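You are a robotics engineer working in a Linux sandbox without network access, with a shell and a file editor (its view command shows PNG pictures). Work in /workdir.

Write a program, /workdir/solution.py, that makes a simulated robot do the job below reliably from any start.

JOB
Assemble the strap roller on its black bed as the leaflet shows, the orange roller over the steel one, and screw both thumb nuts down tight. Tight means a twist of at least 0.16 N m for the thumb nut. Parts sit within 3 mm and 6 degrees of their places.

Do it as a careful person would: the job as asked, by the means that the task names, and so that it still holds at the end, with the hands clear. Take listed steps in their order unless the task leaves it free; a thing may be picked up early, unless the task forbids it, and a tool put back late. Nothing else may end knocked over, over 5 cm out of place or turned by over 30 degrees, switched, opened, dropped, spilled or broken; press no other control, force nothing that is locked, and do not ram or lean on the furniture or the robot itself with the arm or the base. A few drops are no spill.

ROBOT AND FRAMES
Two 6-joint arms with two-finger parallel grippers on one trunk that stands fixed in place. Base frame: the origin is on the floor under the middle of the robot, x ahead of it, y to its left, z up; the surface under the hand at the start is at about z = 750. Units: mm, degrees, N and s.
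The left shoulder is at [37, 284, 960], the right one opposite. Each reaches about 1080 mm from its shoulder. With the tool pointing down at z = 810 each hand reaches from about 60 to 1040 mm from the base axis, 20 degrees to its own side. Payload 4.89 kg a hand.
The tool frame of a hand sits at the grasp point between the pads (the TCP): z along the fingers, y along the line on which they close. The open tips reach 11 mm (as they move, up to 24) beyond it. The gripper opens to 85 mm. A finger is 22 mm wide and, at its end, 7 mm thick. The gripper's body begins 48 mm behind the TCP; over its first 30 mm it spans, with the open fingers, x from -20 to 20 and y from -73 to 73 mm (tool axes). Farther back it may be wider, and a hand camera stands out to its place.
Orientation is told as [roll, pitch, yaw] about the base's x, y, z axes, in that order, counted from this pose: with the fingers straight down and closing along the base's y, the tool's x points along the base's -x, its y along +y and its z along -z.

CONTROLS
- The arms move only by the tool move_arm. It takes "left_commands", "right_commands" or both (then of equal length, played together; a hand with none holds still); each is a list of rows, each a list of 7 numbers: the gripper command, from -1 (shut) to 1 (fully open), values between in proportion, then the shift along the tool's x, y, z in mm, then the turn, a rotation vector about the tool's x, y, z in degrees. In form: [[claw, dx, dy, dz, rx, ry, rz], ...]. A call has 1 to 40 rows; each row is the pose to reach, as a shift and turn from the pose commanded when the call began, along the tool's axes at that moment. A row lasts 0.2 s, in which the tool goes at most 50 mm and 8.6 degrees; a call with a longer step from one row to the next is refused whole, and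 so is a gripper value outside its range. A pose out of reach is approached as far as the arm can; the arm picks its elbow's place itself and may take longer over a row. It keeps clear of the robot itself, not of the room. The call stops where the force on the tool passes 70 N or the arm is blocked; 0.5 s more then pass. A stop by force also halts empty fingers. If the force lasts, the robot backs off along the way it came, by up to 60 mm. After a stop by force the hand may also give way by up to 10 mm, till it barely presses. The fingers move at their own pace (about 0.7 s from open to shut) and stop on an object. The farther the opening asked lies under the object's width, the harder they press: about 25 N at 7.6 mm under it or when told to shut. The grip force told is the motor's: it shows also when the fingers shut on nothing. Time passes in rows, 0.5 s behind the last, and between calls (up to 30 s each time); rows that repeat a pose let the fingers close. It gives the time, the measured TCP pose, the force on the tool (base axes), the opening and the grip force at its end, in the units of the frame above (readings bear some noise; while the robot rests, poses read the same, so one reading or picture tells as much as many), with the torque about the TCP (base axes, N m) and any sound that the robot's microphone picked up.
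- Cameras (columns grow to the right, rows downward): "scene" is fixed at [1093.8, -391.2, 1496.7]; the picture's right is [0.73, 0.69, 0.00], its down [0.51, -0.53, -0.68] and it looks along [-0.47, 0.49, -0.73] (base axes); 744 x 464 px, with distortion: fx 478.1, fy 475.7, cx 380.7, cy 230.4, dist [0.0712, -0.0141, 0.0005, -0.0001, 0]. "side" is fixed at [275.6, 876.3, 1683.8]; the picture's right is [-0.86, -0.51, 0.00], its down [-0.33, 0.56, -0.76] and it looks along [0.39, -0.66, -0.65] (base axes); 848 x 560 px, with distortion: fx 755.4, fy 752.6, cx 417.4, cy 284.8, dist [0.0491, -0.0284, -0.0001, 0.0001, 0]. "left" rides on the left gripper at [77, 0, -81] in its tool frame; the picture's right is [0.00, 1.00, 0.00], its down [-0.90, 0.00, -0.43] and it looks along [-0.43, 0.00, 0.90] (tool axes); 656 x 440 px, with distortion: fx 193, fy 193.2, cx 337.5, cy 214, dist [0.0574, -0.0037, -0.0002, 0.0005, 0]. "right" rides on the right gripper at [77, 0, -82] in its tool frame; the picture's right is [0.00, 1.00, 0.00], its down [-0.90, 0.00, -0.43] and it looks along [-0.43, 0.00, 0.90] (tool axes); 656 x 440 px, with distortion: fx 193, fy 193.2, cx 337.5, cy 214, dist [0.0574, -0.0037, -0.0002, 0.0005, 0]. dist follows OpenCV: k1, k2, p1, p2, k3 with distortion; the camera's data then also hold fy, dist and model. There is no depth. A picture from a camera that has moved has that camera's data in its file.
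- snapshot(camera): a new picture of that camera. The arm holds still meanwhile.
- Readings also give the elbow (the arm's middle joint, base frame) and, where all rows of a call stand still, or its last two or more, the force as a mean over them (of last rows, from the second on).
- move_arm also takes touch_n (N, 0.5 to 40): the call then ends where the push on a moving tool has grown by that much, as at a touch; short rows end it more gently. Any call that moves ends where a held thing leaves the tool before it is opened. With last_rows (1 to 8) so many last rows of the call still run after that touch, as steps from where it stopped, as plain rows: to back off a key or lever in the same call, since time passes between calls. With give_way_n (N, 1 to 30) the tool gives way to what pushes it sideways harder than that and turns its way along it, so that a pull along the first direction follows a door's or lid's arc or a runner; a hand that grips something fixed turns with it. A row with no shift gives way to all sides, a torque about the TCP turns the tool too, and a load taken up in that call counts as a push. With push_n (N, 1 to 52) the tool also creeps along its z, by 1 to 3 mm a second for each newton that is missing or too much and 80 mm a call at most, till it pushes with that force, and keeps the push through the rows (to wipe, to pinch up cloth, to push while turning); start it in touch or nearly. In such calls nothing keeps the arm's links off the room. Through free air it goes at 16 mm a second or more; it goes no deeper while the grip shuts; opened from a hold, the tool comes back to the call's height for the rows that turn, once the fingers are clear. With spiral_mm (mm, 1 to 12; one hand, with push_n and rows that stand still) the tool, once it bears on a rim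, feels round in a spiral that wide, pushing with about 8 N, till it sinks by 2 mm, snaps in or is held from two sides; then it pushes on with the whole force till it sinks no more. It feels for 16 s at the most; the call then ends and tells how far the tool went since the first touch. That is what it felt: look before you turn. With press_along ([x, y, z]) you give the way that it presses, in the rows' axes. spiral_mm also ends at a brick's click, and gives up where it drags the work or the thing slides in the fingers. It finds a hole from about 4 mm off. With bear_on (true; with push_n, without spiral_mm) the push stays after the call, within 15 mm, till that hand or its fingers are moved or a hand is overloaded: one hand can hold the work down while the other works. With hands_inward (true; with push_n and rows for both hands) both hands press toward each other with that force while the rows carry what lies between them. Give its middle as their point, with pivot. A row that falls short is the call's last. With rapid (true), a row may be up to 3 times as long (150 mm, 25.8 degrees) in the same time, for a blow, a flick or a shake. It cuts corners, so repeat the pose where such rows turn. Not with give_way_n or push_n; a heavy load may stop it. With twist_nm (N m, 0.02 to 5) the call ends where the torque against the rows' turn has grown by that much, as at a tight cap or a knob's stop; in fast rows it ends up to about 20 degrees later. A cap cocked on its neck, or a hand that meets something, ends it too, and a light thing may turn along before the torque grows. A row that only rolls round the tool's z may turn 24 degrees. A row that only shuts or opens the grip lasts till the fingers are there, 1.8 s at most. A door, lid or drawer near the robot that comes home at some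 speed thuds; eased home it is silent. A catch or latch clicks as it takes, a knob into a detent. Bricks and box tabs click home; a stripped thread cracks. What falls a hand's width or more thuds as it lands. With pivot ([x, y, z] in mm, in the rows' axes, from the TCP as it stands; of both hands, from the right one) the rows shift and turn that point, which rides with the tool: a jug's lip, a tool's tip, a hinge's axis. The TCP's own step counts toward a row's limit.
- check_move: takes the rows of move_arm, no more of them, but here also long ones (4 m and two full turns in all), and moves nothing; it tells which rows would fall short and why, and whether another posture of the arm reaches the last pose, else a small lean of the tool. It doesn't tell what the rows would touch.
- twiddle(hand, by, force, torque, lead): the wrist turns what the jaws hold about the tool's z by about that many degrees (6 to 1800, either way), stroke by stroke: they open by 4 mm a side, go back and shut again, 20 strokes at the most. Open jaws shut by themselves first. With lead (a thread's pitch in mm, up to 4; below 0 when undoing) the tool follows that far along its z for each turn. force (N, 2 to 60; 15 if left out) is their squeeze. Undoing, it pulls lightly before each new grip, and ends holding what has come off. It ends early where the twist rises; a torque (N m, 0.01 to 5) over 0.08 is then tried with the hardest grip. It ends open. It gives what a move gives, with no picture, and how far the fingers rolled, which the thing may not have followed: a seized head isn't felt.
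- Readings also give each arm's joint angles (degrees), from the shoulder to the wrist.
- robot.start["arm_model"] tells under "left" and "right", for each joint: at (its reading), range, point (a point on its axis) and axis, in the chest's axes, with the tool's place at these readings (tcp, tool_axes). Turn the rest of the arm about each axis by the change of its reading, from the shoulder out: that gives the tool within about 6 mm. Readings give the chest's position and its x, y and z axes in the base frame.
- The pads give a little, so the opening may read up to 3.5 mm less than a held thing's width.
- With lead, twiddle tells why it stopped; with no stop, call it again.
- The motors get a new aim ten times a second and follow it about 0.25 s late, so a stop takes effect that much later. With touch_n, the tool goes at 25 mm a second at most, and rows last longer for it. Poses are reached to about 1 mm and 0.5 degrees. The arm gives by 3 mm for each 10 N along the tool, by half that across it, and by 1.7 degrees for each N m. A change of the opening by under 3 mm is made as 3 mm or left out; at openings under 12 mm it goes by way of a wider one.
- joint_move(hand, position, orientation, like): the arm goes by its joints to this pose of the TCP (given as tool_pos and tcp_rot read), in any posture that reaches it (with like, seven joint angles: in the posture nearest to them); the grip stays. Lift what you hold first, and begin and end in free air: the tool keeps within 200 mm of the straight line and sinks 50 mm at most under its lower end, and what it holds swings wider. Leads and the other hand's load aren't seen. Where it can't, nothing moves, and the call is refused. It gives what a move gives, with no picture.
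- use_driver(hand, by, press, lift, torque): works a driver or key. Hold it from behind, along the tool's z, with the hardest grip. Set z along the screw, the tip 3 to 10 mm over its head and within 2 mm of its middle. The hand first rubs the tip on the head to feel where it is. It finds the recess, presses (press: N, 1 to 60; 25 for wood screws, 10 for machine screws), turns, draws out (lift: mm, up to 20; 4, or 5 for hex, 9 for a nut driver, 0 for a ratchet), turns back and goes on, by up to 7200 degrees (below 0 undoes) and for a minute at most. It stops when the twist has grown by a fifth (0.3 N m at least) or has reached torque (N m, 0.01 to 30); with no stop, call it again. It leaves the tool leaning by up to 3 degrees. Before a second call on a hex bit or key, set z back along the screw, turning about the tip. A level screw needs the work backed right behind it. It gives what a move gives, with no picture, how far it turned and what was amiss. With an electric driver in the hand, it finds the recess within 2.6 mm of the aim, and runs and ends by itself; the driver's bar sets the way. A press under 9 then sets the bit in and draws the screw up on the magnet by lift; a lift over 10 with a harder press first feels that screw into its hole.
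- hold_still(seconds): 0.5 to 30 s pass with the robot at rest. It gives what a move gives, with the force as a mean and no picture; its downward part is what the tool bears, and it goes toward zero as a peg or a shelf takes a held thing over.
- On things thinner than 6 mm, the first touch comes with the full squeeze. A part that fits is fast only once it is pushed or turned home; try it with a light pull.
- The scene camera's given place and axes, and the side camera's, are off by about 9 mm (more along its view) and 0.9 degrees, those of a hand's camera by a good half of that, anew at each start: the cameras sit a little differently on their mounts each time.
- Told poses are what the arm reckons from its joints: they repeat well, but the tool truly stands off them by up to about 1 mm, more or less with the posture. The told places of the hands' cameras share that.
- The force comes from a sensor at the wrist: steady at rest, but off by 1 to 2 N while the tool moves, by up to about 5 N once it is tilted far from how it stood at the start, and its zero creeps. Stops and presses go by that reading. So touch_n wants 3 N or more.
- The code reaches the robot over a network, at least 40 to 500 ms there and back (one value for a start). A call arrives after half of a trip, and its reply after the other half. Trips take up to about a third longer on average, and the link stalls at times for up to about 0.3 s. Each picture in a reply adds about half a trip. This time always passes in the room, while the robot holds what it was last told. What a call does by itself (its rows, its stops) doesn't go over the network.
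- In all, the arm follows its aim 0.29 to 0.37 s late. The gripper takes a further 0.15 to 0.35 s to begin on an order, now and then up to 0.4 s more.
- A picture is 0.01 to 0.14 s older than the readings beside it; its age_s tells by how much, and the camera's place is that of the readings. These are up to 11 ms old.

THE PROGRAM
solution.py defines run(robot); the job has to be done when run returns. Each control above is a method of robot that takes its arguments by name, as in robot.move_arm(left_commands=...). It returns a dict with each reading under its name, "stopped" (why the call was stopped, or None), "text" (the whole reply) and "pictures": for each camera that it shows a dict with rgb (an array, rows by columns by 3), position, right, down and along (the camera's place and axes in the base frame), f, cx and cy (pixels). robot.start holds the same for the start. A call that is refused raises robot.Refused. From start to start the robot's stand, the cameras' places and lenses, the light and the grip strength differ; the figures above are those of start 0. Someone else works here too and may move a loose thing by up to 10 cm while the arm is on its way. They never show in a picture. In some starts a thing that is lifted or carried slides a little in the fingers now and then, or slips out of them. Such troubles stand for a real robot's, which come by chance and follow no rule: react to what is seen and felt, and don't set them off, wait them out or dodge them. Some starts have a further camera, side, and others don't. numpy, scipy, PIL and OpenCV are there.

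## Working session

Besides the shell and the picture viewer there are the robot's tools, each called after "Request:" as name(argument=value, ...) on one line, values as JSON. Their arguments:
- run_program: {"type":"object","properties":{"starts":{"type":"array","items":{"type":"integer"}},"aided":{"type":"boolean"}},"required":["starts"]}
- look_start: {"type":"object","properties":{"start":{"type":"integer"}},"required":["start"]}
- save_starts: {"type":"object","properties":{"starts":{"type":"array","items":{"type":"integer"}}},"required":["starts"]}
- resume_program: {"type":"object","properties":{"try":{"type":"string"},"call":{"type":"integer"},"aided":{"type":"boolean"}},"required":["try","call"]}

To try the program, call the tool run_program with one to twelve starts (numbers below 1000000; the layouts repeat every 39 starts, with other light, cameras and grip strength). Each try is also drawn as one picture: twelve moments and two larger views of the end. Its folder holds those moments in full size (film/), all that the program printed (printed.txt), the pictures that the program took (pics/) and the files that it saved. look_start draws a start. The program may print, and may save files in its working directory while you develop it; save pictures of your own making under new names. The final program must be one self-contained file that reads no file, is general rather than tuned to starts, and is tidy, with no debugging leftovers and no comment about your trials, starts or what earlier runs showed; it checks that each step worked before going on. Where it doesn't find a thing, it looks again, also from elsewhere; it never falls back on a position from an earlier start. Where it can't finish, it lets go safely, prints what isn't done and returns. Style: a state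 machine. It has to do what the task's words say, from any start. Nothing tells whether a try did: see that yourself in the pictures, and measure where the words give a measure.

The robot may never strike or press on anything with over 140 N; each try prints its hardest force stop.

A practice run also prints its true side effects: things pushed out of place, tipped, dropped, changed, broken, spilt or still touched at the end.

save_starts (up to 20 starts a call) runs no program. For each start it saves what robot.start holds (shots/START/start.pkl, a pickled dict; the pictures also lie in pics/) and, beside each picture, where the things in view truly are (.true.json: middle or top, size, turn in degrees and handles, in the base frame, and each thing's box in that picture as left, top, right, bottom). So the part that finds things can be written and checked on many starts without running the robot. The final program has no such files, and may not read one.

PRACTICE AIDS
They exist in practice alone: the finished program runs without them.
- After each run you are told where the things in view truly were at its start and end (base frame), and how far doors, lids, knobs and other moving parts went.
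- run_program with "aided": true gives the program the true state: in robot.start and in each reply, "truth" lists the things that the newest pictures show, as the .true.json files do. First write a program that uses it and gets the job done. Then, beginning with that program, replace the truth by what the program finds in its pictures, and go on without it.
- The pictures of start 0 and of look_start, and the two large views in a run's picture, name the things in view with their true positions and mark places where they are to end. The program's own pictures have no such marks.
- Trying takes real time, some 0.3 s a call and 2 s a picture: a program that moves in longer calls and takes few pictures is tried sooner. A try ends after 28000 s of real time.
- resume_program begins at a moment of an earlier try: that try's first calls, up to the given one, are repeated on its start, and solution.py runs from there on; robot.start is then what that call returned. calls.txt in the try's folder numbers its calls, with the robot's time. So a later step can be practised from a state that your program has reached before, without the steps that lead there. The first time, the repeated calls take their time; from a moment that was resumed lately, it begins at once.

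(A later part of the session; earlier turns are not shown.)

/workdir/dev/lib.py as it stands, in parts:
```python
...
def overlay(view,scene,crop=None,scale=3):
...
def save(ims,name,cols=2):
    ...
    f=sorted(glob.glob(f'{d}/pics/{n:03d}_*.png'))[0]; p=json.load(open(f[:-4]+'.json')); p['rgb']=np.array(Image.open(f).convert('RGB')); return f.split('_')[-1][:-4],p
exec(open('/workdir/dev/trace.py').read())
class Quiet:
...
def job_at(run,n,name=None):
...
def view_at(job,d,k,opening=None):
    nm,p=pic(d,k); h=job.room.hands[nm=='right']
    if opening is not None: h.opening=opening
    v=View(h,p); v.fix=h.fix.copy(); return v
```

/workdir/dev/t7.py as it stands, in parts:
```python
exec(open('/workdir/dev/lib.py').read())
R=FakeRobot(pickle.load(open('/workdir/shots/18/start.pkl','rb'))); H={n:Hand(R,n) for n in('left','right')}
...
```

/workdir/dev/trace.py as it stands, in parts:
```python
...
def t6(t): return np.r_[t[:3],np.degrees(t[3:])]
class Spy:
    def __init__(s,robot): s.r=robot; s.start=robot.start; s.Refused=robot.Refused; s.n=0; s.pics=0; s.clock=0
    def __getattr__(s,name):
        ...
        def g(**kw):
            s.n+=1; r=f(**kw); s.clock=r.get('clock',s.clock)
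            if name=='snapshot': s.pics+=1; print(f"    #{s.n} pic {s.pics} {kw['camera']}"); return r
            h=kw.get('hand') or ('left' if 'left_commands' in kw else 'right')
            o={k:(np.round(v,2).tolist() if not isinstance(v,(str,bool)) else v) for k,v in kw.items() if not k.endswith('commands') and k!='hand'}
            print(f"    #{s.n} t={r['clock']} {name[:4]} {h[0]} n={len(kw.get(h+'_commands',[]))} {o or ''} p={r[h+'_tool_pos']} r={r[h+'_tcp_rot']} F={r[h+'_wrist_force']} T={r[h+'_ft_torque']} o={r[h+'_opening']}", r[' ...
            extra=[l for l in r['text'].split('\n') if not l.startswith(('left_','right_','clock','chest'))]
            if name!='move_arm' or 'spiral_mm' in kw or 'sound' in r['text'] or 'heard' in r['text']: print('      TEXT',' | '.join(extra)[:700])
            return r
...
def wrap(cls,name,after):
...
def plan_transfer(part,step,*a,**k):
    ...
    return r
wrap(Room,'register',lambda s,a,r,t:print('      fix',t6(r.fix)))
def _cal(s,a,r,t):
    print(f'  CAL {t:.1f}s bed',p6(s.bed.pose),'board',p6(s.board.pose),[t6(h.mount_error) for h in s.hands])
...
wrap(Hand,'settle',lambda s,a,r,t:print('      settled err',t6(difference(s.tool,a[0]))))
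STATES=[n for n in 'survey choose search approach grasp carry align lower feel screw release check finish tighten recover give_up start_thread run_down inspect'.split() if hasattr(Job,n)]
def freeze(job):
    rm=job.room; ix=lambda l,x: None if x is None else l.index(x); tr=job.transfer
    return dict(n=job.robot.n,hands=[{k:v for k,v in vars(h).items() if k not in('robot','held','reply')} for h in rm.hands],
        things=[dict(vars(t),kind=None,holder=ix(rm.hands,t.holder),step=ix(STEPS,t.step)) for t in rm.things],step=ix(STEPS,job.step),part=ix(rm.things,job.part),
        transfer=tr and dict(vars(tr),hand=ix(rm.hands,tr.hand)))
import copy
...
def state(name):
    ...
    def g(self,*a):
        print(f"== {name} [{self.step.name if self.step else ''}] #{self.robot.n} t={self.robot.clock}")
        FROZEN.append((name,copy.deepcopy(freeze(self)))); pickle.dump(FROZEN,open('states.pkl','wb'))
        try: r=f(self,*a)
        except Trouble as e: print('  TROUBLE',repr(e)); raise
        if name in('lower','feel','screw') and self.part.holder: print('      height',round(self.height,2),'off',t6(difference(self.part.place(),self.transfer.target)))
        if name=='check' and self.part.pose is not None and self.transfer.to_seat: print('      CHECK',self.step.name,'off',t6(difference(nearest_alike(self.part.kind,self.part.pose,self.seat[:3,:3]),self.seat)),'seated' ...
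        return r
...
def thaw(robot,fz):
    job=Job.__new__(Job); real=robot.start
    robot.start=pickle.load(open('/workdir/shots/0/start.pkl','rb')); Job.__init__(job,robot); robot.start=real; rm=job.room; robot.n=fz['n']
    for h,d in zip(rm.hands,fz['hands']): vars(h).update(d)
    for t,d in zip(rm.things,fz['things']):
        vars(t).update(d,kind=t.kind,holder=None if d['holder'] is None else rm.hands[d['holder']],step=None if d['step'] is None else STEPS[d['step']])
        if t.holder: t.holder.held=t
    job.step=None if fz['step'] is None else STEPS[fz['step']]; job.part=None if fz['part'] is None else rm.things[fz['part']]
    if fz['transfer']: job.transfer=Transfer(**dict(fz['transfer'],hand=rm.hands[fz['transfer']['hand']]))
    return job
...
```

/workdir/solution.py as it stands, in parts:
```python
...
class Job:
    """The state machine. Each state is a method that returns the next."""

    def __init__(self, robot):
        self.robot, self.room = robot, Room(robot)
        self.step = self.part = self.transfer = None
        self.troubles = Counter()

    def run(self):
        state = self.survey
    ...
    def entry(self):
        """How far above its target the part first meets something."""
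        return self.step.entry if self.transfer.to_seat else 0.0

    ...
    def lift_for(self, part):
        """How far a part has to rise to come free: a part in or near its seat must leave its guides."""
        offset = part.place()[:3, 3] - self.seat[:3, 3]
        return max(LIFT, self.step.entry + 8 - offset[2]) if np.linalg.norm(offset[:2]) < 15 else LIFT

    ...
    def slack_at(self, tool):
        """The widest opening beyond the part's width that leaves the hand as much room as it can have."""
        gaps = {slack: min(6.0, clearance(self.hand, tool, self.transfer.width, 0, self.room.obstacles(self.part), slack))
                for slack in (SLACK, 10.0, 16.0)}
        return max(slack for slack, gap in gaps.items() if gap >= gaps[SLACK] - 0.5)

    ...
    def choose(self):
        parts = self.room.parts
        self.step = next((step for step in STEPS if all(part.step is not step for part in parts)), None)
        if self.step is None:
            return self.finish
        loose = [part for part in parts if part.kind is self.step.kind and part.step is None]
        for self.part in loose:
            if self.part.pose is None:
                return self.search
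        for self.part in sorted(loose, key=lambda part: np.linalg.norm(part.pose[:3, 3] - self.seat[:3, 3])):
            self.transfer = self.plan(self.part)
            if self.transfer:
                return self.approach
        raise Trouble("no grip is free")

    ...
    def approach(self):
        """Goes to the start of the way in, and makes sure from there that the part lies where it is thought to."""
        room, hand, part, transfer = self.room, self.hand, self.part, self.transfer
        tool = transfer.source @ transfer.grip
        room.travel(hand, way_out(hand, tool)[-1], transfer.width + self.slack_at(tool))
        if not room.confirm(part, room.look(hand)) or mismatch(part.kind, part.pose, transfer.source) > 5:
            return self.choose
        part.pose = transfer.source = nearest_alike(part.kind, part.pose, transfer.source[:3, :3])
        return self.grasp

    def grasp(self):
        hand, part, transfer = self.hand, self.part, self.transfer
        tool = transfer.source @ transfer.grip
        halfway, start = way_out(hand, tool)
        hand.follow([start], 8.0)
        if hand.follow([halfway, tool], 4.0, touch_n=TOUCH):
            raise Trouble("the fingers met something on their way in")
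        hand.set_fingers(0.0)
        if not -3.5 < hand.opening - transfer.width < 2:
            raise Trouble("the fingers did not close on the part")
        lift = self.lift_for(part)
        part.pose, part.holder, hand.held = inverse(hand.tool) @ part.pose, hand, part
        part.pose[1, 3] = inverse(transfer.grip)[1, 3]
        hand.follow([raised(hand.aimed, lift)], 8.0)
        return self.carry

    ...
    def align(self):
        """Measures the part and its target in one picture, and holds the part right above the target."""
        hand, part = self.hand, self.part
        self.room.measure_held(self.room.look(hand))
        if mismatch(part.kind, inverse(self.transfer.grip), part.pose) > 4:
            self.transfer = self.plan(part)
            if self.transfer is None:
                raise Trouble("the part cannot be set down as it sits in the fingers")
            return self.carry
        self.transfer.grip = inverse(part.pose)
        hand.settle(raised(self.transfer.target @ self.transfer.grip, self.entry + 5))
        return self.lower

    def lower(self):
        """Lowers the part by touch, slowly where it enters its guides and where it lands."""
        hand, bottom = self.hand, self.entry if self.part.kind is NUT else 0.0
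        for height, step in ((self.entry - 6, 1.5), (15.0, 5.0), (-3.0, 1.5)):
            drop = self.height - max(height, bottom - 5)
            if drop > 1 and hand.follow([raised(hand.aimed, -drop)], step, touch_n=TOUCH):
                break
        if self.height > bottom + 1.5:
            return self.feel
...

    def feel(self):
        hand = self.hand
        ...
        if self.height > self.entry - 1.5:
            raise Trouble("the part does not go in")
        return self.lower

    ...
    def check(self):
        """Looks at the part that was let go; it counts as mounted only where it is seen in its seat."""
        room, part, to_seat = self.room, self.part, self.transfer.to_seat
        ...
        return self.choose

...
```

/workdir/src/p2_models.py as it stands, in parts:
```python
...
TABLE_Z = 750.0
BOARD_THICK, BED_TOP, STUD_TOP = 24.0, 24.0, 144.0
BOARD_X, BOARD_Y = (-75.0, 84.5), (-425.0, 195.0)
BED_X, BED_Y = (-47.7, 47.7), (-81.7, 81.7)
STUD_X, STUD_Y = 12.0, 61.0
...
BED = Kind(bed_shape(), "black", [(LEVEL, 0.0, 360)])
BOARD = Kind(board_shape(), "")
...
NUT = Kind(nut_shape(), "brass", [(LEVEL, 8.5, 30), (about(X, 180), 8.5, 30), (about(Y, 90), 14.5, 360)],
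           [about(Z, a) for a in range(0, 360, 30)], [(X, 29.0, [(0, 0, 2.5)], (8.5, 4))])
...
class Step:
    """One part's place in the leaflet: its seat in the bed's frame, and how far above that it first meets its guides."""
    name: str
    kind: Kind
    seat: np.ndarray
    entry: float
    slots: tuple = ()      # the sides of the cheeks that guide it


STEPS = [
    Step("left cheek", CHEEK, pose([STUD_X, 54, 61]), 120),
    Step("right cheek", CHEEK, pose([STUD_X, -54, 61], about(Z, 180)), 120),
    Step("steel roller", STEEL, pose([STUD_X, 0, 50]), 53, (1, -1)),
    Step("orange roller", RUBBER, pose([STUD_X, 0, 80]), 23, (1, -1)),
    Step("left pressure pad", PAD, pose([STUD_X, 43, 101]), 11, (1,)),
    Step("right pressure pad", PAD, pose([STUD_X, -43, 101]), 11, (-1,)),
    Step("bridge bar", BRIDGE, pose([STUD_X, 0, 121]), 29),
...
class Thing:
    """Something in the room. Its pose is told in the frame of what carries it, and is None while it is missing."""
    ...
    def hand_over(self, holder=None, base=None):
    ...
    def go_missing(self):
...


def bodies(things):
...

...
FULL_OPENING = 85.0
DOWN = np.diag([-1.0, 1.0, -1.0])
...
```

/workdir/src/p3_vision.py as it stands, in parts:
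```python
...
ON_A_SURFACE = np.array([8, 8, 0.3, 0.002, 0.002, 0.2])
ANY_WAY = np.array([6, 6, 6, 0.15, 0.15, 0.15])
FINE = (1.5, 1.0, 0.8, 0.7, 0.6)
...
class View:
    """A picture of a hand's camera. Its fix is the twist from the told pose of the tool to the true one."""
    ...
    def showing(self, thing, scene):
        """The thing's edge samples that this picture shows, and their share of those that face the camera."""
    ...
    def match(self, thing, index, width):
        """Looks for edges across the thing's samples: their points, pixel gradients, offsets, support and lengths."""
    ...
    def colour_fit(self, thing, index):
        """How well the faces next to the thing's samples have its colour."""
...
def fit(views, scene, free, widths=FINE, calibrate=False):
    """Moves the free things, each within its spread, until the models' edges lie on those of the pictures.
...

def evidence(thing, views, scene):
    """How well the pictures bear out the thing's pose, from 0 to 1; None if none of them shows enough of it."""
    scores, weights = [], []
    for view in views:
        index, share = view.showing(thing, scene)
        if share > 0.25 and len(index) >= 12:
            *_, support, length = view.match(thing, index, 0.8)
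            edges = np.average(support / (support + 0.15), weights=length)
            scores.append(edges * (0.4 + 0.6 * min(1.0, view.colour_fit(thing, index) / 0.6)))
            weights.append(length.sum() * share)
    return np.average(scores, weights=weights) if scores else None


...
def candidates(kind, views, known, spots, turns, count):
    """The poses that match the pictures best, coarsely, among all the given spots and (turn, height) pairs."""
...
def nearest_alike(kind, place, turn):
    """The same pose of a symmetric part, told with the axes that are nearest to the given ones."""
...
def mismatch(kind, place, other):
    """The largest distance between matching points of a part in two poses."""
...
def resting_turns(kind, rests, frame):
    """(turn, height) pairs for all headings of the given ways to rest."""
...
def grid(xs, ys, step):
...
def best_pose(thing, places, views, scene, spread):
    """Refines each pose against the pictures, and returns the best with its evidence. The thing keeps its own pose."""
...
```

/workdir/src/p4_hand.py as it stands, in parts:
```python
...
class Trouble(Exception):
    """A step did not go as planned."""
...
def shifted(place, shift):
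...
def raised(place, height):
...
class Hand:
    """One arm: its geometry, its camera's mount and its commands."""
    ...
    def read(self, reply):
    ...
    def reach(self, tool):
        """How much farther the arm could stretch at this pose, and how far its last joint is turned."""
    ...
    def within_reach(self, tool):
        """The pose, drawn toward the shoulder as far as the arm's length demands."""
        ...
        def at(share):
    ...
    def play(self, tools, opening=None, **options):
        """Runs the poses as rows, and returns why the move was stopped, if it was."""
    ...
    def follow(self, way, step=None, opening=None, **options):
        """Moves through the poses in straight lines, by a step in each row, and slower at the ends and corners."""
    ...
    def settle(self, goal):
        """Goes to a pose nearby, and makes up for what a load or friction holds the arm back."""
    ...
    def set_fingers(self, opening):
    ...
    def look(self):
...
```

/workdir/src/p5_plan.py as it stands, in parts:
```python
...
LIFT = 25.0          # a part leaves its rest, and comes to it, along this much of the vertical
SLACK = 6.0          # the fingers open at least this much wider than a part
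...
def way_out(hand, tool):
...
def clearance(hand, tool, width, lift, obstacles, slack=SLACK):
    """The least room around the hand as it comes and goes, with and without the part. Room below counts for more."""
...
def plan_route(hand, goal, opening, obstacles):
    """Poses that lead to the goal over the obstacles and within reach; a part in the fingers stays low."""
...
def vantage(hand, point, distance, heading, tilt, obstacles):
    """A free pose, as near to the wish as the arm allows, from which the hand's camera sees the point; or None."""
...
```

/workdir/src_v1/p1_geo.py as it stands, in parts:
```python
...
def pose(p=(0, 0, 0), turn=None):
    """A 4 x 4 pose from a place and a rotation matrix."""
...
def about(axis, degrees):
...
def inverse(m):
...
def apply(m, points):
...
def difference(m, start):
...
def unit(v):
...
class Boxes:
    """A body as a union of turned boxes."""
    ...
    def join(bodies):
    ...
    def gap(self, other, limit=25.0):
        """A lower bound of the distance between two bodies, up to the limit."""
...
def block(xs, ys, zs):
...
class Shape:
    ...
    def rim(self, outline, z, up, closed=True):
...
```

```bash
cd /workdir; python3 - <<'E'
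def sub(p,pairs):
    s=open(p).read()
    for a,b in pairs:
        assert s.count(a)==1,(p,a,s.count(a))
        s=s.replace(a,b)
    open(p,'w').write(s)
sub('src/p2_models.py',[
("pose([STUD_X, 0, 50]), 53, (1, -1))","pose([STUD_X, 0, 50]), 63, 15, (1, -1))"),
("pose([STUD_X, 0, 80]), 23, (1, -1))","pose([STUD_X, 0, 80]), 33, 15, (1, -1))"),
("11, (1,))","11, slots=(1,))"),("11, (-1,))","11, slots=(-1,))"),
('''    """One part's place in the leaflet: its seat in the bed's frame, and how far above that it first meets its guides."""
    name: str
    kind: Kind
    seat: np.ndarray
    entry: float
    slots: tuple = ()      # the sides of the cheeks that guide it
''','''    """One part's place in the leaflet."""
    name: str
    kind: Kind
    seat: np.ndarray       # in the bed's frame
    entry: float           # how far above the seat it first meets its guides
    lead_in: float = 3.0   # how much lower they hold it
    slots: tuple = ()      # the sides of the cheeks whose slots guide it
'''),
])
sub('src/p3_vision.py',[
('''    """How well the pictures bear out the thing's pose, from 0 to 1; None if none of them shows enough of it."""
    scores, weights = [], []
    for view in views:
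        index, share = view.showing(thing, scene)
        if share > 0.25 and len(index) >= 12:
            *_, support, length = view.match(thing, index, 0.8)
            edges = np.average(support / (support + 0.15), weights=length)
            scores.append(edges * (0.4 + 0.6 * min(1.0, view.colour_fit(thing, index) / 0.6)))
''','''    """How well the pictures bear out the pose of a thing and all it carries, from 0 to 1; None if they hide it."""
    scores, weights = [], []
    for view, piece in product(views, [thing] + [t for t in scene if t.base is thing]):
        index, share = view.showing(piece, scene)
        if share > least_share and len(index) >= 12:
            *_, support, length = view.match(piece, index, 0.8)
            edges = np.average(support / (support + 0.15), weights=length)
            scores.append(edges * (0.4 + 0.6 * min(1.0, view.colour_fit(piece, index) / 0.6)))
'''),
("def evidence(thing, views, scene):","def evidence(thing, views, scene, least_share=0.2):"),
])
E
cat > src/p6_room.py <<'E'


# ---------------------------------------------------------------- the workplace

SURE = 0.5           # evidence from which a pose is believed
BED_SPREAD = np.array([8, 8, 1.0, 0.001, 0.001, 0.05])
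SLIDING = np.array([3, 3, 0.4, 0.0015, 0.0015, 0.03])
IN_ITS_SEAT = np.array([0.4, 0.4, 0.2, 0.004, 0.004, 0.02])
AS_PICKED = np.array([1.5, 0.7, 0.6, 0.008, 0.02, 0.015])
SLIPPED = np.array([3, 0.7, 3, 0.015, 0.08, 0.015])


def within(points, xs, ys):
    return (points[:, 0] > xs[0]) & (points[:, 0] < xs[1]) & (points[:, 1] > ys[0]) & (points[:, 1] < ys[1])


def heading_of(place):
    return np.degrees(np.arctan2(place[1, 0], place[0, 0]))


class Room:
    """What is known of the workplace, and the ways to find out more."""

    def __init__(self, robot):
        self.hands = [Hand(robot, "left"), Hand(robot, "right")]
        self.bed, self.board = Thing(BED), Thing(BOARD)
        self.parts = [Thing(step.kind) for step in STEPS]
        self.things = [self.bed, self.board, *self.parts]
        self.level = TABLE_Z + BOARD_THICK

    def obstacles(self, but=None):
        return bodies(thing for thing in self.things if thing is not but)

    def unexplored(self):
        """The obstacles, and a layer over the whole workplace in which a missing part may stand."""
        layer = Boxes([block((-400, 400), (-700, 500), (-BOARD_THICK, 75))])
        return Boxes.join([self.obstacles()] + ([] if self.board.pose is None else [layer.at(self.board.pose)]))

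    def go(self, hand, goal, opening=None, obstacles=None):
        obstacles = self.obstacles() if obstacles is None else obstacles
        if hand.follow(plan_route(hand, goal, max(hand.opening, opening or 0), obstacles), opening=opening):
            raise Trouble(f"the {hand.name} hand was stopped on its way")

    def park(self, hand):
        place = pose([430, 380 * hand.side, 1100], DOWN)
        if np.linalg.norm(hand.tool[:3, 3] - place[:3, 3]) > 30:
            self.go(hand, place, obstacles=self.unexplored())

    def travel(self, hand, goal, opening=None, obstacles=None):
        self.park(self.hands[hand is self.hands[0]])
        self.go(hand, goal, opening, obstacles)

    def hand_for(self, point):
        return max(self.hands, key=lambda hand: (hand.held is not None, hand.reach(pose(point, DOWN))[0]))

    def view_of(self, hand, point, distance, heading=0.0, tilt=0.0):
        goal = vantage(hand, point, distance, heading, tilt, self.unexplored())
        if goal is None:
            raise Trouble("there is no place to look from")
        self.travel(hand, goal, None if hand.held else FULL_OPENING, self.unexplored())
        return hand.look()

    def levelled(self, place):
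        return pose([*place[:2, 3], self.level], about(Z, heading_of(place)))

    def bed_in(self, view, spots, headings):
        places = candidates(BED, [view], [], spots, [(about(Z, heading), 0.0) for heading in headings], 5)
        return best_pose(self.bed, places, [view], self.things, ON_A_SURFACE * [1, 1, 10, 1, 1, 1])

    def find_bed(self):
        """Looks from above at one stretch of the table after the other, until the bed shows clearly."""
        for (x, y), spread in zip(((600, 80), (600, -120), (620, 260), (520, 0)), (30, 30, 30, 180)):
            hand = self.hand_for([x, y, self.level])
            self.travel(hand, pose([x, y, self.level + 270], about(Y, -15) @ DOWN))
            spots = grid((x + 20, x + 420), (y - 300, y + 300), 4) + self.level * Z
            score, place = self.bed_in(hand.look(), spots, np.arange(-spread, spread, 3))
            if score > SURE:
                self.bed.pose = self.levelled(place)
                return
        raise Trouble("the bed is not in sight")

    def calibrate(self):
        """Looks at the bed from all sides, and finds its pose and the cameras' mounts that agree with all views."""
        views, self.board.pose = [], self.bed.pose
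        for hand in self.hands:
            matched = 0
            for heading, tilt in ((0, 25), (90, 0), (0, -8), (-90, 0), (45, 15), (-45, 15), (110, 10), (-110, 10)):
                view = self.view_of(hand, apply(self.bed.pose, [0, 0, 45]), 240, heading, tilt)
                spots = apply(self.bed.pose, grid((-24, 24), (-24, 24), 2))
                score, place = self.bed_in(view, spots, heading_of(self.bed.pose) + np.arange(-3, 4))
                if score > SURE:
                    view.fix = difference(self.bed.pose @ inverse(place) @ view.tool, view.told)
                    views.append(view)
                    matched += 1
                    fit(views, self.things, {self.bed: BED_SPREAD}, FINE[:3], calibrate=True)
                if matched == 4:
                    break
            else:
                raise Trouble(f"the {hand.name} camera does not show the bed well enough")
        self.board.pose = self.bed.pose
        fit(views, self.things, {self.bed: BED_SPREAD, self.board: BED_SPREAD}, calibrate=True)
        return views

    def spots(self, xs, ys):
        """Places in a range of the board's frame, each on the surface that lies there: bed, board or table."""
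        local = grid(xs, ys, 2.5)
        local[:, 2] = np.where(within(local, BOARD_X, BOARD_Y), 0, -BOARD_THICK)
        spots = apply(self.board.pose, local)
        spots[within(apply(inverse(self.bed.pose), spots), BED_X, BED_Y), 2] += BED_TOP
        return spots

    def locate(self, part, views, spots, rests):
        """Searches the pictures for a part that is missing, and tells whether it is found."""
        known = [t for t in self.things if t.pose is not None and t.holder is None and t is not self.board]
        places = candidates(part.kind, views, known, spots, resting_turns(part.kind, rests, self.board.pose), 6)
        places = [place for place in places if part.kind.shape.body.at(place).gap(bodies(known), 1.0) > -4]
        score, place = best_pose(part, places, views, self.things, ON_A_SURFACE)
        if score > SURE:
            part.pose = place
        return score > SURE

    def find_parts(self, views):
        """Looks along the board, finds the parts on it, and refines the calibration with them."""
        scans = []
        for y in np.linspace(BOARD_Y[1] - 60, BOARD_Y[0] + 60, 5):
            point = apply(self.board.pose, [0, y, 10])
            scans.append(self.view_of(self.hand_for(point), point, 230))
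        spots = self.spots(BOARD_X, BOARD_Y)
        for part in sorted(self.parts, key=lambda part: part.kind.colour == "grey"):
            self.locate(part, scans, spots, part.kind.rests[:1])
        free = {part: ON_A_SURFACE for part in self.parts if part.pose is not None}
        fit(views + scans, self.things, {self.bed: BED_SPREAD / 3, self.board: BED_SPREAD / 3, **free}, calibrate=True)
        self.level = self.board.pose[2, 3]

    def track_bed(self, view):
        """Follows the bed, which is loose, in a new picture, and tells whether it shows there."""
        score, place = best_pose(self.bed, [self.levelled(self.bed.pose)], [view], self.things, SLIDING)
        if score < SURE:
            spots = apply(self.levelled(self.bed.pose), grid((-20, 20), (-20, 20), 2))
            score, place = self.bed_in(view, spots, heading_of(self.bed.pose) + np.arange(-8, 9, 2))
        if score > SURE:
            self.bed.pose = place
        return score > SURE

    def confirm(self, part, view, spread=ON_A_SURFACE):
        """Refines a part's pose in a new picture; where it is no longer there, it counts as missing."""
        score, place = best_pose(part, [part.pose], [view], self.things, spread)
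        if score > SURE:
            part.pose = place
        else:
            part.go_missing()
        return score > SURE

    def search(self, part):
        """Looks for a missing part, first around where it was, then along the board and the table."""
        x, y, _ = np.zeros(3) if part.last_seen is None else apply(inverse(self.board.pose), part.last_seen[:3, 3])
        others = sorted(product((0, -150), range(250, -551, -160)), key=lambda c: np.hypot(c[0] - x, c[1] - y) - c[0])
        for x, y in [(np.clip(x, -200, 40), y), *others]:
            point = apply(self.board.pose, [x, y, 10])
            hand = self.hand_for(point)
            views = [self.view_of(hand, point, 250, heading) for heading in (-35, 35)]
            if self.locate(part, views, self.spots((x - 130, x + 130), (y - 130, y + 130)), part.kind.rests):
                return
        raise Trouble("a part is nowhere to be seen")

    def measure_held(self, view):
        """Finds how the part sits in the fingers, also where it has slid."""
        part, tool = view.hand.held, view.tool
        expected, slides = part.place(tool), np.arange(-15, 15.1, 1.0)
        spots = expected[:3, 3] + np.array([x * tool[:3, 0] + z * tool[:3, 2] for x in slides for z in slides])
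        turns = [(about(tool[:3, 1], angle) @ expected[:3, :3], 0.0) for angle in range(-30, 31, 3)]
        places = [inverse(tool) @ place for place in candidates(part.kind, [view], [], spots, turns, 3)]
        score, place = best_pose(part, [part.pose], [view], self.things, AS_PICKED)
        other_score, other = best_pose(part, [part.pose, *places], [view], self.things, SLIPPED)
        if other_score > score + 0.03:
            score, place = other_score, other
        if score < SURE:
            raise Trouble("the part cannot be made out in the fingers")
        part.pose = place
E
cat > src/p7_job.py <<'E'


# ---------------------------------------------------------------- the job

TOUCH = 5.0          # N
PATIENCE = 3         # troubles borne in one step


class Job:
    """The state machine. Each state is a method that returns the next."""

    def __init__(self, robot):
        self.robot, self.room = robot, Room(robot)
        self.step = self.part = self.transfer = None
        self.troubles, self.felt = Counter(), False

    def run(self):
        state = self.survey
        while state:
            try:
                state = state()
            except (Trouble, self.robot.Refused) as trouble:
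                self.troubles[self.step] += 1
                print(f"{self.step.name if self.step else 'survey'}: {trouble}")
                state = self.recover if self.troubles[self.step] <= PATIENCE else None

    @property
    def hand(self):
        return self.transfer.hand

    def mounted(self, step):
        return next((part for part in self.room.parts if part.step is step), None)

    def cheeks(self):
        return [self.mounted(STEPS[side < 0]) for side in self.step.slots]

    @property
    def seat(self):
        """The step's seat, shifted by the play of the cheeks whose slots lead to it."""
        mouth = [0, -11, 37]
        shifts = [apply(cheek.pose, mouth) - apply(cheek.step.seat, mouth) for cheek in self.cheeks()] or [np.zeros(3)]
        return self.room.bed.pose @ shifted(self.step.seat, np.mean(shifts, 0) * [1, 1, 0])

    @property
    def entry(self):
        """How far above its target the part first meets something."""
        return self.step.entry if self.transfer.to_seat else 0.0

    @property
    def height(self):
        return self.part.place()[2, 3] - self.transfer.target[2, 3]

    def above_target(self, height):
        return raised(self.transfer.target @ self.transfer.grip, height)

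    def lift_for(self, part):
        """How far a part has to rise to come free: a part in or near its seat must leave its guides."""
        offset = part.place()[:3, 3] - self.seat[:3, 3]
        return max(LIFT, self.step.entry + 8 - offset[2]) if np.linalg.norm(offset[:2]) < 15 else LIFT

    def plan(self, part):
        room = self.room
        return plan_transfer(part, self.step, self.seat, room.hands, room.board.pose, room.obstacles(part), self.lift_for(part))

    def slack_at(self, tool):
        """The widest opening beyond the part's width that leaves the hand as much room as it can have."""
        gaps = {slack: min(6.0, clearance(self.hand, tool, self.transfer.width, 0, self.room.obstacles(self.part), slack))
                for slack in (SLACK, 10.0, 16.0)}
        return max(slack for slack, gap in gaps.items() if gap >= gaps[SLACK] - 0.5)

    def survey(self):
        self.room.find_bed()
        self.room.find_parts(self.room.calibrate())
        return self.choose

    def choose(self):
        parts = self.room.parts
        self.step = next((step for step in STEPS if not self.mounted(step)), None)
        if self.step is None:
            return self.finish
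        loose = [part for part in parts if part.kind is self.step.kind and part.step is None]
        for self.part in loose:
            if self.part.pose is None:
                return self.search
        for self.part in sorted(loose, key=lambda part: np.linalg.norm(part.pose[:3, 3] - self.seat[:3, 3])):
            self.transfer = self.plan(self.part)
            if self.transfer:
                return self.approach
        raise Trouble("no grip is free")

    def search(self):
        self.room.search(self.part)
        return self.choose

    def approach(self):
        """Goes to the start of the way in, and makes sure from there that the part lies where it is thought to."""
        room, hand, part, transfer = self.room, self.hand, self.part, self.transfer
        tool = transfer.source @ transfer.grip
        room.travel(hand, way_out(hand, tool)[-1], transfer.width + self.slack_at(tool))
        if not room.confirm(part, hand.look()) or mismatch(part.kind, part.pose, transfer.source) > 5:
            return self.choose
        part.pose = transfer.source = nearest_alike(part.kind, part.pose, transfer.source[:3, :3])
        return self.grasp

    def grasp(self):
        hand, part, transfer = self.hand, self.part, self.transfer
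        tool = transfer.source @ transfer.grip
        halfway, start = way_out(hand, tool)
        hand.follow([start], 8.0)
        if hand.follow([halfway, tool], 4.0, touch_n=TOUCH):
            raise Trouble("the fingers met something on their way in")
        hand.set_fingers(0.0)
        if not -3.5 < hand.opening - transfer.width < 2:
            raise Trouble("the fingers did not close on the part")
        lift = self.lift_for(part)
        part.hand_over(hand)
        part.pose[1, 3] = inverse(transfer.grip)[1, 3]
        hand.follow([raised(hand.aim, lift)], 8.0)
        return self.carry

    def carry(self):
        """Brings the part beside its target, so that the camera sees both."""
        hand, obstacles = self.hand, self.room.obstacles()
        above = self.above_target(self.entry + 16)
        for aside in (40, 20, 0):
            tool = hand.within_reach(shifted(above, -aside * unit(above[:3, 0] * [1, 1, 0])))
            body = Boxes.join([hand.body(tool, hand.opening), self.part.kind.shape.body.at(self.part.place(tool))])
            if body.gap(obstacles) > 6:
                break
        self.room.travel(hand, tool)
        return self.align

    def align(self):
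        """Measures the part and its target in one picture, and holds the part right above the target."""
        room, hand, part, transfer = self.room, self.hand, self.part, self.transfer
        view = hand.look()
        room.measure_held(view)
        if mismatch(part.kind, inverse(transfer.grip), part.pose) > 4:
            return self.replan
        if transfer.to_seat:
            if not room.track_bed(view):
                raise Trouble("the bed is not where it was")
            fit([view], room.things, {room.bed: SLIDING / 3, **{cheek: IN_ITS_SEAT for cheek in self.cheeks()}})
            transfer.target = nearest_alike(part.kind, self.seat, transfer.target[:3, :3])
        transfer.grip, self.felt = inverse(part.pose), False
        hand.follow([hand.within_reach(self.above_target(self.entry + 14)), self.above_target(self.entry + 4)], 10.0)
        hand.settle(self.above_target(self.entry + 4))
        return self.lower

    def replan(self):
        transfer = self.plan(self.part)
        if transfer is None:
            raise Trouble("the part cannot be set down as it sits in the fingers")
        self.transfer = transfer
        return self.carry

    def lower(self):
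        """Lowers the part by touch, slowly where it enters its guides and where it lands."""
        hand, threaded = self.hand, self.part.kind is NUT and self.transfer.to_seat
        bottom = self.entry if threaded else 0.0
        for height, step in ((self.entry - self.step.lead_in - 3, 1.5), (15.0, 5.0), (-3.0, 1.5)):
            drop = self.height - max(height, bottom - 5)
            if drop > 1 and hand.follow([raised(hand.aim, -drop)], step, touch_n=TOUCH):
                break
        if self.height > bottom + 1.5:
            return self.feel
        return self.screw if threaded else self.release

    def feel(self):
        """Feels for the opening when the part bears on a rim."""
        hand = self.hand
        if self.felt or self.height < self.entry - self.step.lead_in:
            raise Trouble("the part does not go in")
        self.felt = True
        hand.play([hand.aim] * 2, push_n=10.0, spiral_mm=2.5, press_along=(-hand.tool[2, :3]).tolist())
        return self.lower

    def screw(self):
        return None

    def release(self):
        hand = self.hand
        opening = self.transfer.width + min(10.0, self.slack_at(hand.tool))
        self.part.hand_over()
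        hand.set_fingers(opening)
        hand.follow(way_out(hand, hand.aim), 12.0)
        return self.check

    def check(self):
        """Looks at the part that was let go; it counts as mounted only where it is seen in its seat."""
        room, part, view = self.room, self.part, self.hand.look()
        if not self.transfer.to_seat:
            room.confirm(part, view)
        elif room.track_bed(view) and room.confirm(part, view, ANY_WAY / 6) and mismatch(part.kind, part.pose, self.seat) < 3:
            part.hand_over(base=room.bed)
            part.step = self.step
        else:
            raise Trouble("the part is not in its seat")
        return self.choose

    def recover(self):
        """Takes the hand out of its tight spot, and goes on from what is known."""
        if self.transfer is None:
            return self.survey if self.step is None else self.choose
        hand = self.hand
        if hand.held:
            hand.follow([hand.within_reach(raised(hand.aim, self.lift_for(hand.held)))], 8.0)
            return self.carry
        hand.set_fingers(max(hand.opening, self.transfer.width) + 4)
        hand.follow(way_out(hand, hand.aim), 12.0)
        self.transfer = None
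        return self.choose

    def finish(self):
        for hand in self.room.hands:
            self.room.park(hand)


def run(robot):
    Job(robot).run()
E
python3 - <<'E'
p='/workdir/dev/trace.py'; s=open(p).read()
s=s.replace("wrap(Room,'register',lambda s,a,r,t:print('      fix',t6(r.fix)))\n","")
s=s.replace("run_down inspect'","run_down inspect replan'")
s=s.replace("holder=ix(rm.hands,t.holder),step","holder=ix(rm.hands,t.holder),base=ix(rm.things,t.base),step")
s=s.replace("transfer=tr and","level=rm.level,extra={k:v for k,v in vars(job).items() if isinstance(v,(bool,int,float,str))},transfer=tr and")
s=s.replace("step=None if d['step'] is None else STEPS[d['step']])\n        if t.holder","base=None if d['base'] is None else rm.bed,step=None if d['step'] is None else STEPS[d['step']])\n        if t.holder")
s=s.replace("    if fz['transfer']: job","    rm.level=fz['level']; vars(job).update(fz['extra'])\n    if fz['transfer']: job")
s=s.replace("nearest_alike(self.part.kind,self.part.pose,self.seat[:3,:3])","nearest_alike(self.part.kind,self.part.place(),self.seat[:3,:3])")
s=s.replace("""            if name=='snapshot': s.pics+=1; print(f"    #{s.n} pic {s.pics} {kw['camera']}"); return r""","""            if name=='snapshot':
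                s.pics+=1; print(f"    #{s.n} pic {s.pics} {kw['camera']}")
                for t in r.get('truth') or []:
                    c=tuple(t['centre'])
                    if c not in s.seen: s.seen.add(c); print('      TRUTH',t['name'],c,{k:v for k,v in t.items() if k not in('name','centre','box','size','boxes')})
                return r""")
s=s.replace("s.pics=0; s.clock=0","s.pics=0; s.clock=0; s.seen=set()")
s=s.replace("r['stopped'] or '')","(r['stopped'] or '').split('; the commanded')[0].replace('the force on the tool changed by as much as was asked','TOUCH'))")
open(p,'w').write(s)
p='/workdir/dev/lib.py'; s=open(p).read()
s=s.replace("v=View(h,p); v.fix=h.fix.copy(); return v","return View(h,p)")
open(p,'w').write(s)
E
python3 -c "
import json;d=json.load(open('shots/18/pics/000_scene.true.json'));print(d.keys(), d['things'][0])"; grep -n "truth" -r dev/*.py | head; ./build.sh dev
```

```text
dict_keys(['time_s', 'things']) {'name': 'slotted cheek', 'centre': [805.0, 205.0, 811.0], 'size': [34.0, 42.0, 74.0], 'yaw': 90.0, 'tilt': 0, 'foot_top_z': [774.0, 848.0], 'box': [295, 395, 336, 456]}
dev/trace.py:17:                for t in r.get('truth') or []:
1614 solution.py
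```

Request:
run_program(starts=[18], aided=true)

```text
start 18: the program ran to its end; ended at 136 s after 67 calls; force stops 0; side effects: sr cheek0 is still touched; picture: runs/008_start18/film.png
truly, at the start (base frame, mm): slotted cheek middle [805.0, 205.0, 811.0], turned 90.0 degrees; brass pressure pad middle [723.0, 205.0, 788.0], turned -90.0 degrees; slotted cheek middle [805.0, -77.0, 811.0], turned 0.0 degrees; brass pressure pad middle [723.0, -72.0, 788.0], turned -90.0 degrees; steel roller middle [817.0, -180.0, 793.0], turned -166.0 degrees; rubber roller middle [757.0, -180.0, 793.0], turned -166.0 degrees; bridge bar middle [705.0, -190.0, 788.0], turned -90.0 degrees; strap guide middle [730.0, -325.0, 797.0], turned 0.0 degrees; thumb nut middle [817.0, -275.0, 782.0], turned -90.0 degrees; thumb nut middle [817.0, -335.0, 782.0], turned -90.0 degrees; roller bed middle [760.0, 55.0, 846.0], turned -90.0 degrees; cream project board middle [858.0, -60.0, 774.0], turned -90.0 degrees; narrow cloth offcut middle [865.0, 271.0, 751.0], its own corners [[795.0, 325.0, 751.0], [849.0, 222.0, 752.0], [932.0, 251.0, 750.0], [934.0, 305.0, 762.0]], 100% lying open
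truly, at the end (base frame, mm): slotted cheek middle [773.0, 108.0, 935.0], turned 90.0 degrees; brass pressure pad middle [723.0, 205.0, 788.0], turned -90.0 degrees; slotted cheek middle [805.0, -77.0, 811.0], turned 0.0 degrees; brass pressure pad middle [723.0, -72.0, 788.0], turned -90.0 degrees; steel roller middle [817.0, -180.0, 793.0], turned -168.0 degrees; rubber roller middle [757.0, -180.0, 793.0], turned -168.0 degrees; bridge bar middle [705.0, -190.0, 788.0], turned -90.0 degrees; strap guide middle [730.0, -325.0, 798.0], turned 0.0 degrees; thumb nut middle [817.0, -275.0, 782.0], turned -90.0 degrees; thumb nut middle [817.0, -335.0, 782.0], turned -90.0 degrees; roller bed middle [760.0, 55.0, 846.0], turned -90.0 degrees; leaflet middle [937.0, -20.0, 932.0], turned -90.0 degrees; cream project board middle [858.0, -60.0, 774.0], turned -90.0 degrees; narrow cloth offcut middle [865.0, 271.0, 751.0], its own corners [[795.0, 325.0, 751.0], [849.0, 222.0, 752.0], [932.0, 251.0, 750.0], [934.0, 305.0, 762.0]], 100% lying open; large cloth offcut middle [965.0, 223.0, 754.0], its own corners [[919.0, 305.0, 761.0], [880.0, 200.0, 753.0], [1033.0, 114.0, 752.0], [1042.0, 260.0, 751.0]], 100% lying open; curl of ravelled yarn middle [903.0, 297.0, 755.0], its own corners [[904.0, 309.0, 753.0], [890.0, 296.0, 751.0], [899.0, 286.0, 755.0], [921.0, 295.0, 760.0]], 100% lying open
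0.    0.02 -0.09]
    #57 t=121.0 move l n=6  p=[773.3, 100.9, 996.8] r=[-0.2, 7.3, -90.1] F=[-0.3, -0.4, -1.2] T=[0.01, -0.04, 0.0] o=41.9 
    #58 t=122.0 move l n=1  p=[773.3, 100.7, 996.7] r=[-0.2, 7.3, -90.1] F=[-0.3, -0.4, -1.0] T=[0.01, -0.04, 0.0] o=41.9 
      settled err [-0.09  0.08 -0.21 -0.01 -0.2   0.17]
== lower [left cheek] #58 t=122.0
    #59 t=124.2 move l n=7 {'touch_n': 5.0} p=[773.5, 100.8, 986.5] r=[-0.2, 7.3, -90.1] F=[-0.5, 0.0, -2.2] T=[0.01, -0.05, 0.02] o=41.9 
    #60 t=125.8 move l n=20 {'touch_n': 5.0} p=[773.2, 101.0, 973.9] r=[-0.2, 7.3, -90.1] F=[-0.3, -0.1, -0.7] T=[0.03, 0.01, 0.01] o=41.9 stopped in row 5 (left hand): TOUCH
      height 100.99 off [ -0.09   0.37 100.99  -0.01  -0.2    0.17]
== feel [left cheek] #60 t=125.8
  TROUBLE Trouble('the part does not go in')
left cheek: the part does not go in
== recover [left cheek] #60 t=125.8
    #61 t=127.4 move l n=4  p=[773.3, 100.9, 1000.6] r=[-0.2, 7.3, -90.1] F=[-0.5, -0.6, -2.7] T=[0.07, -0.07, -0.01] o=41.9 
== carry [left cheek] #61 t=127.4
    #62 t=129.4 move l n=6  p=[773.1, 61.0, 1008.4] r=[-0.2, 7.3, -90.1] F=[-0.1, -0.3, -2.0] T=[0.02, -0.01, -0.01] o=41.9 
== align [left cheek] #62 t=129.4
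    #63 pic 19 left
      TRUTH slotted cheek (773.0, 68.0, 969.0) {'yaw': 90.0, 'tilt': 0, 'foot_top_z': [932.0, 1006.0]}
      best cheek of 1 ev=0.67 [  3.03  -0.73  37.97 123.49 123.2    7.46] d=[ 0.    0.03 -0.12 -0.    0.01  0.08]
      best cheek of 4 ev=0.67 [  2.97  -0.72  38.07 123.52 123.2    7.44] d=[-0.06  0.03 -0.01  0.    0.03  0.07]
      best bed of 1 ev=0.74 [760.42  54.49 774.52   0.    -0.     0.07] d=[ 0.09 -0.    0.   -0.01 -0.03  0.13]
    #64 t=131.7 move l n=6  p=[773.2, 101.0, 996.5] r=[-0.2, 7.3, -90.1] F=[-0.2, -0.6, -1.5] T=[0.06, -0.03, 0.01] o=41.9 
    #65 t=132.6 move l n=1  p=[773.2, 100.9, 996.5] r=[-0.2, 7.3, -90.1] F=[-0.2, -0.6, -1.7] T=[0.07, -0.03, 0.01] o=41.9 
      settled err [-0.12  0.21 -0.31  0.01 -0.17 -0.04]
== lower [left cheek] #65 t=132.6
    #66 t=134.7 move l n=7 {'touch_n': 5.0} p=[773.4, 101.0, 986.9] r=[-0.2, 7.3, -90.1] F=[-0.3, 0.0, -1.5] T=[-0.02, 0.0, 0.01] o=41.9 
    #67 t=136.4 move l n=20 {'touch_n': 5.0} p=[773.3, 101.0, 973.7] r=[-0.2, 7.3, -90.1] F=[-0.2, -0.2, -1.5] T=[0.03, 0.0, 0.02] o=41.9 stopped in row 5 (left hand): TOUCH
      height 100.89 off [  0.1    0.32 100.89   0.01  -0.17  -0.04]
== feel [left cheek] #67 t=136.4
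  TROUBLE Trouble('the part does not go in')
left cheek: the part does not go in
```

```bash
cd /workdir; grep -v TRUTH runs/008_start18/printed.txt | sed -n '/== find\|CAL/,$p' | cut -c1-260 | tail -75 | head -52
```

```text
== carry [left cheek] #39 t=89.9
    #40 t=96.5 move l n=29  p=[773.5, 62.5, 1010.1] r=[-0.2, 7.3, -90.1] F=[-0.2, 0.0, -2.6] T=[0.0, -0.03, -0.03] o=41.9 
== align [left cheek] #40 t=96.5
    #41 pic 16 left
      best cheek of 1 ev=0.64 [  2.83  -0.69  38.36 123.61 123.11   7.55] d=[ 1.31 -0.69 -0.31 -0.15  0.08 -0.36]
      best cheek of 4 ev=0.66 [  3.3   -0.72  37.51 123.19 123.2    7.57] d=[ 1.78 -0.72 -1.15 -0.32 -0.1  -0.13]
      best bed of 1 ev=0.71 [760.5   54.43 774.46   0.01   0.     0.03] d=[ 0.05 -0.11 -0.58  0.05 -0.14  0.08]
    #42 t=98.8 move l n=6  p=[773.2, 101.2, 997.8] r=[-0.2, 7.3, -90.1] F=[-0.7, -0.4, -1.7] T=[0.03, -0.09, 0.0] o=41.9 
    #43 t=99.8 move l n=1  p=[773.2, 101.1, 997.8] r=[-0.2, 7.3, -90.1] F=[-0.6, -0.4, -1.6] T=[0.04, -0.09, 0.0] o=41.9 
    #44 t=100.9 move l n=2  p=[773.2, 101.0, 996.8] r=[-0.2, 7.3, -90.1] F=[-0.6, -0.6, -1.7] T=[0.07, -0.09, 0.0] o=41.9 
      settled err [-0.11  0.24 -0.36 -0.01 -0.12  0.09]
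== lower [left cheek] #44 t=100.9
    #45 t=103.0 move l n=7 {'touch_n': 5.0} p=[773.5, 101.0, 987.3] r=[-0.3, 7.3, -90.1] F=[-2.5, -0.1, -1.8] T=[-0.01, 0.01, 0.02] o=41.9 
    #46 t=104.7 move l n=20 {'touch_n': 5.0} p=[773.2, 101.0, 973.9] r=[-0.2, 7.3, -90.1] F=[-0.4, 0.1, -1.1] T=[0.03, -0.07, 0.0] o=41.9 stopped in row 5 (left hand): TOUCH
      height 100.74 off [ -0.05   0.23 100.74  -0.01  -0.12   0.09]
== feel [left cheek] #46 t=104.7
  TROUBLE Trouble('the part does not go in')
left cheek: the part does not go in
== recover [left cheek] #46 t=104.7
    #47 t=106.3 move l n=4  p=[773.4, 101.1, 1001.0] r=[-0.2, 7.3, -90.1] F=[-0.5, -0.5, -2.1] T=[0.05, -0.07, -0.03] o=41.9 
== carry [left cheek] #47 t=106.3
    #48 t=108.2 move l n=6  p=[773.8, 60.7, 1008.4] r=[-0.2, 7.3, -90.1] F=[-0.2, -0.3, -2.4] T=[0.04, -0.03, -0.02] o=41.9 
== align [left cheek] #48 t=108.2
    #49 pic 17 left
      best cheek of 1 ev=0.67 [  2.95  -0.73  38.17 123.6  123.05   7.48] d=[ 0.12 -0.05 -0.19 -0.07 -0.01 -0.03]
      best cheek of 4 ev=0.67 [  3.08  -0.74  37.92 123.44 123.1    7.48] d=[ 0.25 -0.05 -0.44 -0.12 -0.06  0.07]
      best bed of 1 ev=0.71 [760.27  54.46 774.47   0.01  -0.     0.  ] d=[-0.21  0.01 -0.   -0.   -0.   -0.04]
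    #50 t=110.5 move l n=6  p=[773.5, 101.0, 996.6] r=[-0.2, 7.3, -90.1] F=[0.4, -0.8, -1.8] T=[0.08, 0.05, 0.01] o=41.9 
    #51 t=111.5 move l n=1  p=[773.5, 100.9, 996.5] r=[-0.2, 7.3, -90.1] F=[0.4, -0.7, -1.8] T=[0.06, 0.05, 0.02] o=41.9 
      settled err [ 0.3   0.23 -0.46 -0.02 -0.18  0.15]
== lower [left cheek] #51 t=111.5
    #52 t=113.6 move l n=7 {'touch_n': 5.0} p=[773.4, 100.8, 987.5] r=[-0.2, 7.3, -90.1] F=[-0.6, -0.4, -2.5] T=[0.11, -0.08, 0.0] o=41.9 
    #53 t=115.2 move l n=20 {'touch_n': 5.0} p=[773.0, 101.0, 973.9] r=[-0.2, 7.3, -90.1] F=[-0.6, -0.3, -0.8] T=[0.07, 0.0, 0.01] o=41.9 stopped in row 5 (left hand): TOUCH
      height 100.94 off [ -0.1    0.31 100.94  -0.02  -0.18   0.15]
== feel [left cheek] #53 t=115.2
  TROUBLE Trouble('the part does not go in')
left cheek: the part does not go in
== recover [left cheek] #53 t=115.2
    #54 t=116.8 move l n=4  p=[773.4, 101.1, 1000.4] r=[-0.2, 7.3, -90.1] F=[0.3, -0.5, -2.8] T=[0.07, 0.04, -0.01] o=41.9 
== carry [left cheek] #54 t=116.8
    #55 t=118.7 move l n=6  p=[773.1, 60.8, 1008.9] r=[-0.2, 7.3, -90.1] F=[-0.4, -0.1, -2.5] T=[0.0, -0.05, -0.01] o=41.9 
== align [left cheek] #55 t=118.7
    #56 pic 18 left
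      best cheek of 1 ev=0.67 [  3.03  -0.76  38.08 123.57 123.11   7.47] d=[ 0.08 -0.03 -0.09 -0.    0.02  0.04]
      best cheek of 4 ev=0.67 [  3.09  -0.75  37.97 123.52 123.13   7.49] d=[ 0.14 -0.02 -0.2  -0.   -0.01  0.07]
      best bed of 1 ev=0.72 [760.35  54.49 774.51   0.01   0.02  -0.08] d=[ 0.09  0.02  0.03  0.    0.02 -0.09]
    #57 t=121.0 move l n=6  p=[773.3, 100.9, 996.8] r=[-0.2, 7.3, -90.1] F=[-0.3, -0.4, -1.2] T=[0.01, -0.04, 0.0] o=41.9 
    #58 t=122.0 move l n=1  p=[773.3, 100.7, 996.7] r=[-0.2, 7.3, -90.1] F=[-0.3, -0.4, -1.0] T=[0.01, -0.04, 0.0] o=41.9 
      settled err [-0.09  0.08 -0.21 -0.01 -0.2   0.17]
== lower [left cheek] #58 t=122.0
    #59 t=124.2 move l n=7 {'touch_n': 5.0} p=[773.5, 100.8, 986.5] r=[-0.2, 7.3, -90.1] F=[-0.5, 0.0, -2.2] T=[0.01, -0.05, 0.02] o=41.9 
    #60 t=125.8 move l n=20 {'touch_n': 5.0} p=[773.2, 101.0, 973.9] r=[-0.2, 7.3, -90.1] F=[-0.3, -0.1, -0.7] T=[0.03, 0.01, 0.01] o=41.9 stopped in row 5 (left hand): TOUCH
```

```bash
cd /workdir; grep -A1 "CAL" runs/008_start18/printed.txt | cut -c1-250; cat > dev/t9.py <<'E'
exec(open('/workdir/dev/lib.py').read())
d,job=job_at(8,44,'lower'); rm=job.room
v=view_at(job,d,16); print([t6(h.mount_error) for h in rm.hands])
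a=overlay(v,rm.things,(230,90,450,330),4); b=overlay(v,[],(230,90,450,330),4)
save([a,b],'a')
E
python3 dev/t9.py
```

```text
  CAL 2.1s bed [760.54  54.5  775.03  -0.03   0.14  -0.16] board [760.72  54.64 774.38  -0.02   0.08  -0.05] [array([ 0.41, -2.11, -2.09, -0.01,  0.47,  0.43]), array([-2.47, -2.26, -8.99, -0.41,  0.63,  0.06])]
    #21 t=44.0 move r n=16  p=[429.8, -380.3, 1099.3] r=[0.1, 0.0, -0.1] F=[0.0, 0.6, -0.1] T=[-0.09, 0.0, 0.0] o=85.1 
--
  CAL 14.0s bed [760.45  54.54 775.04  -0.04   0.14  -0.05] board [760.52  54.55 774.39  -0.01   0.07  -0.03] [array([ 0.61, -2.11, -2.18, -0.01,  0.43,  0.38]), array([-2.6 , -2.28, -9.1 , -0.38,  0.63,  0.01])]
      cheek [805.47 -77.54 811.79  -0.04   0.01 -90.03]
[array([ 0.61, -2.11, -2.18, -0.01,  0.43,  0.38]), array([-2.6 , -2.28, -9.1 , -0.38,  0.63,  0.01])]
```

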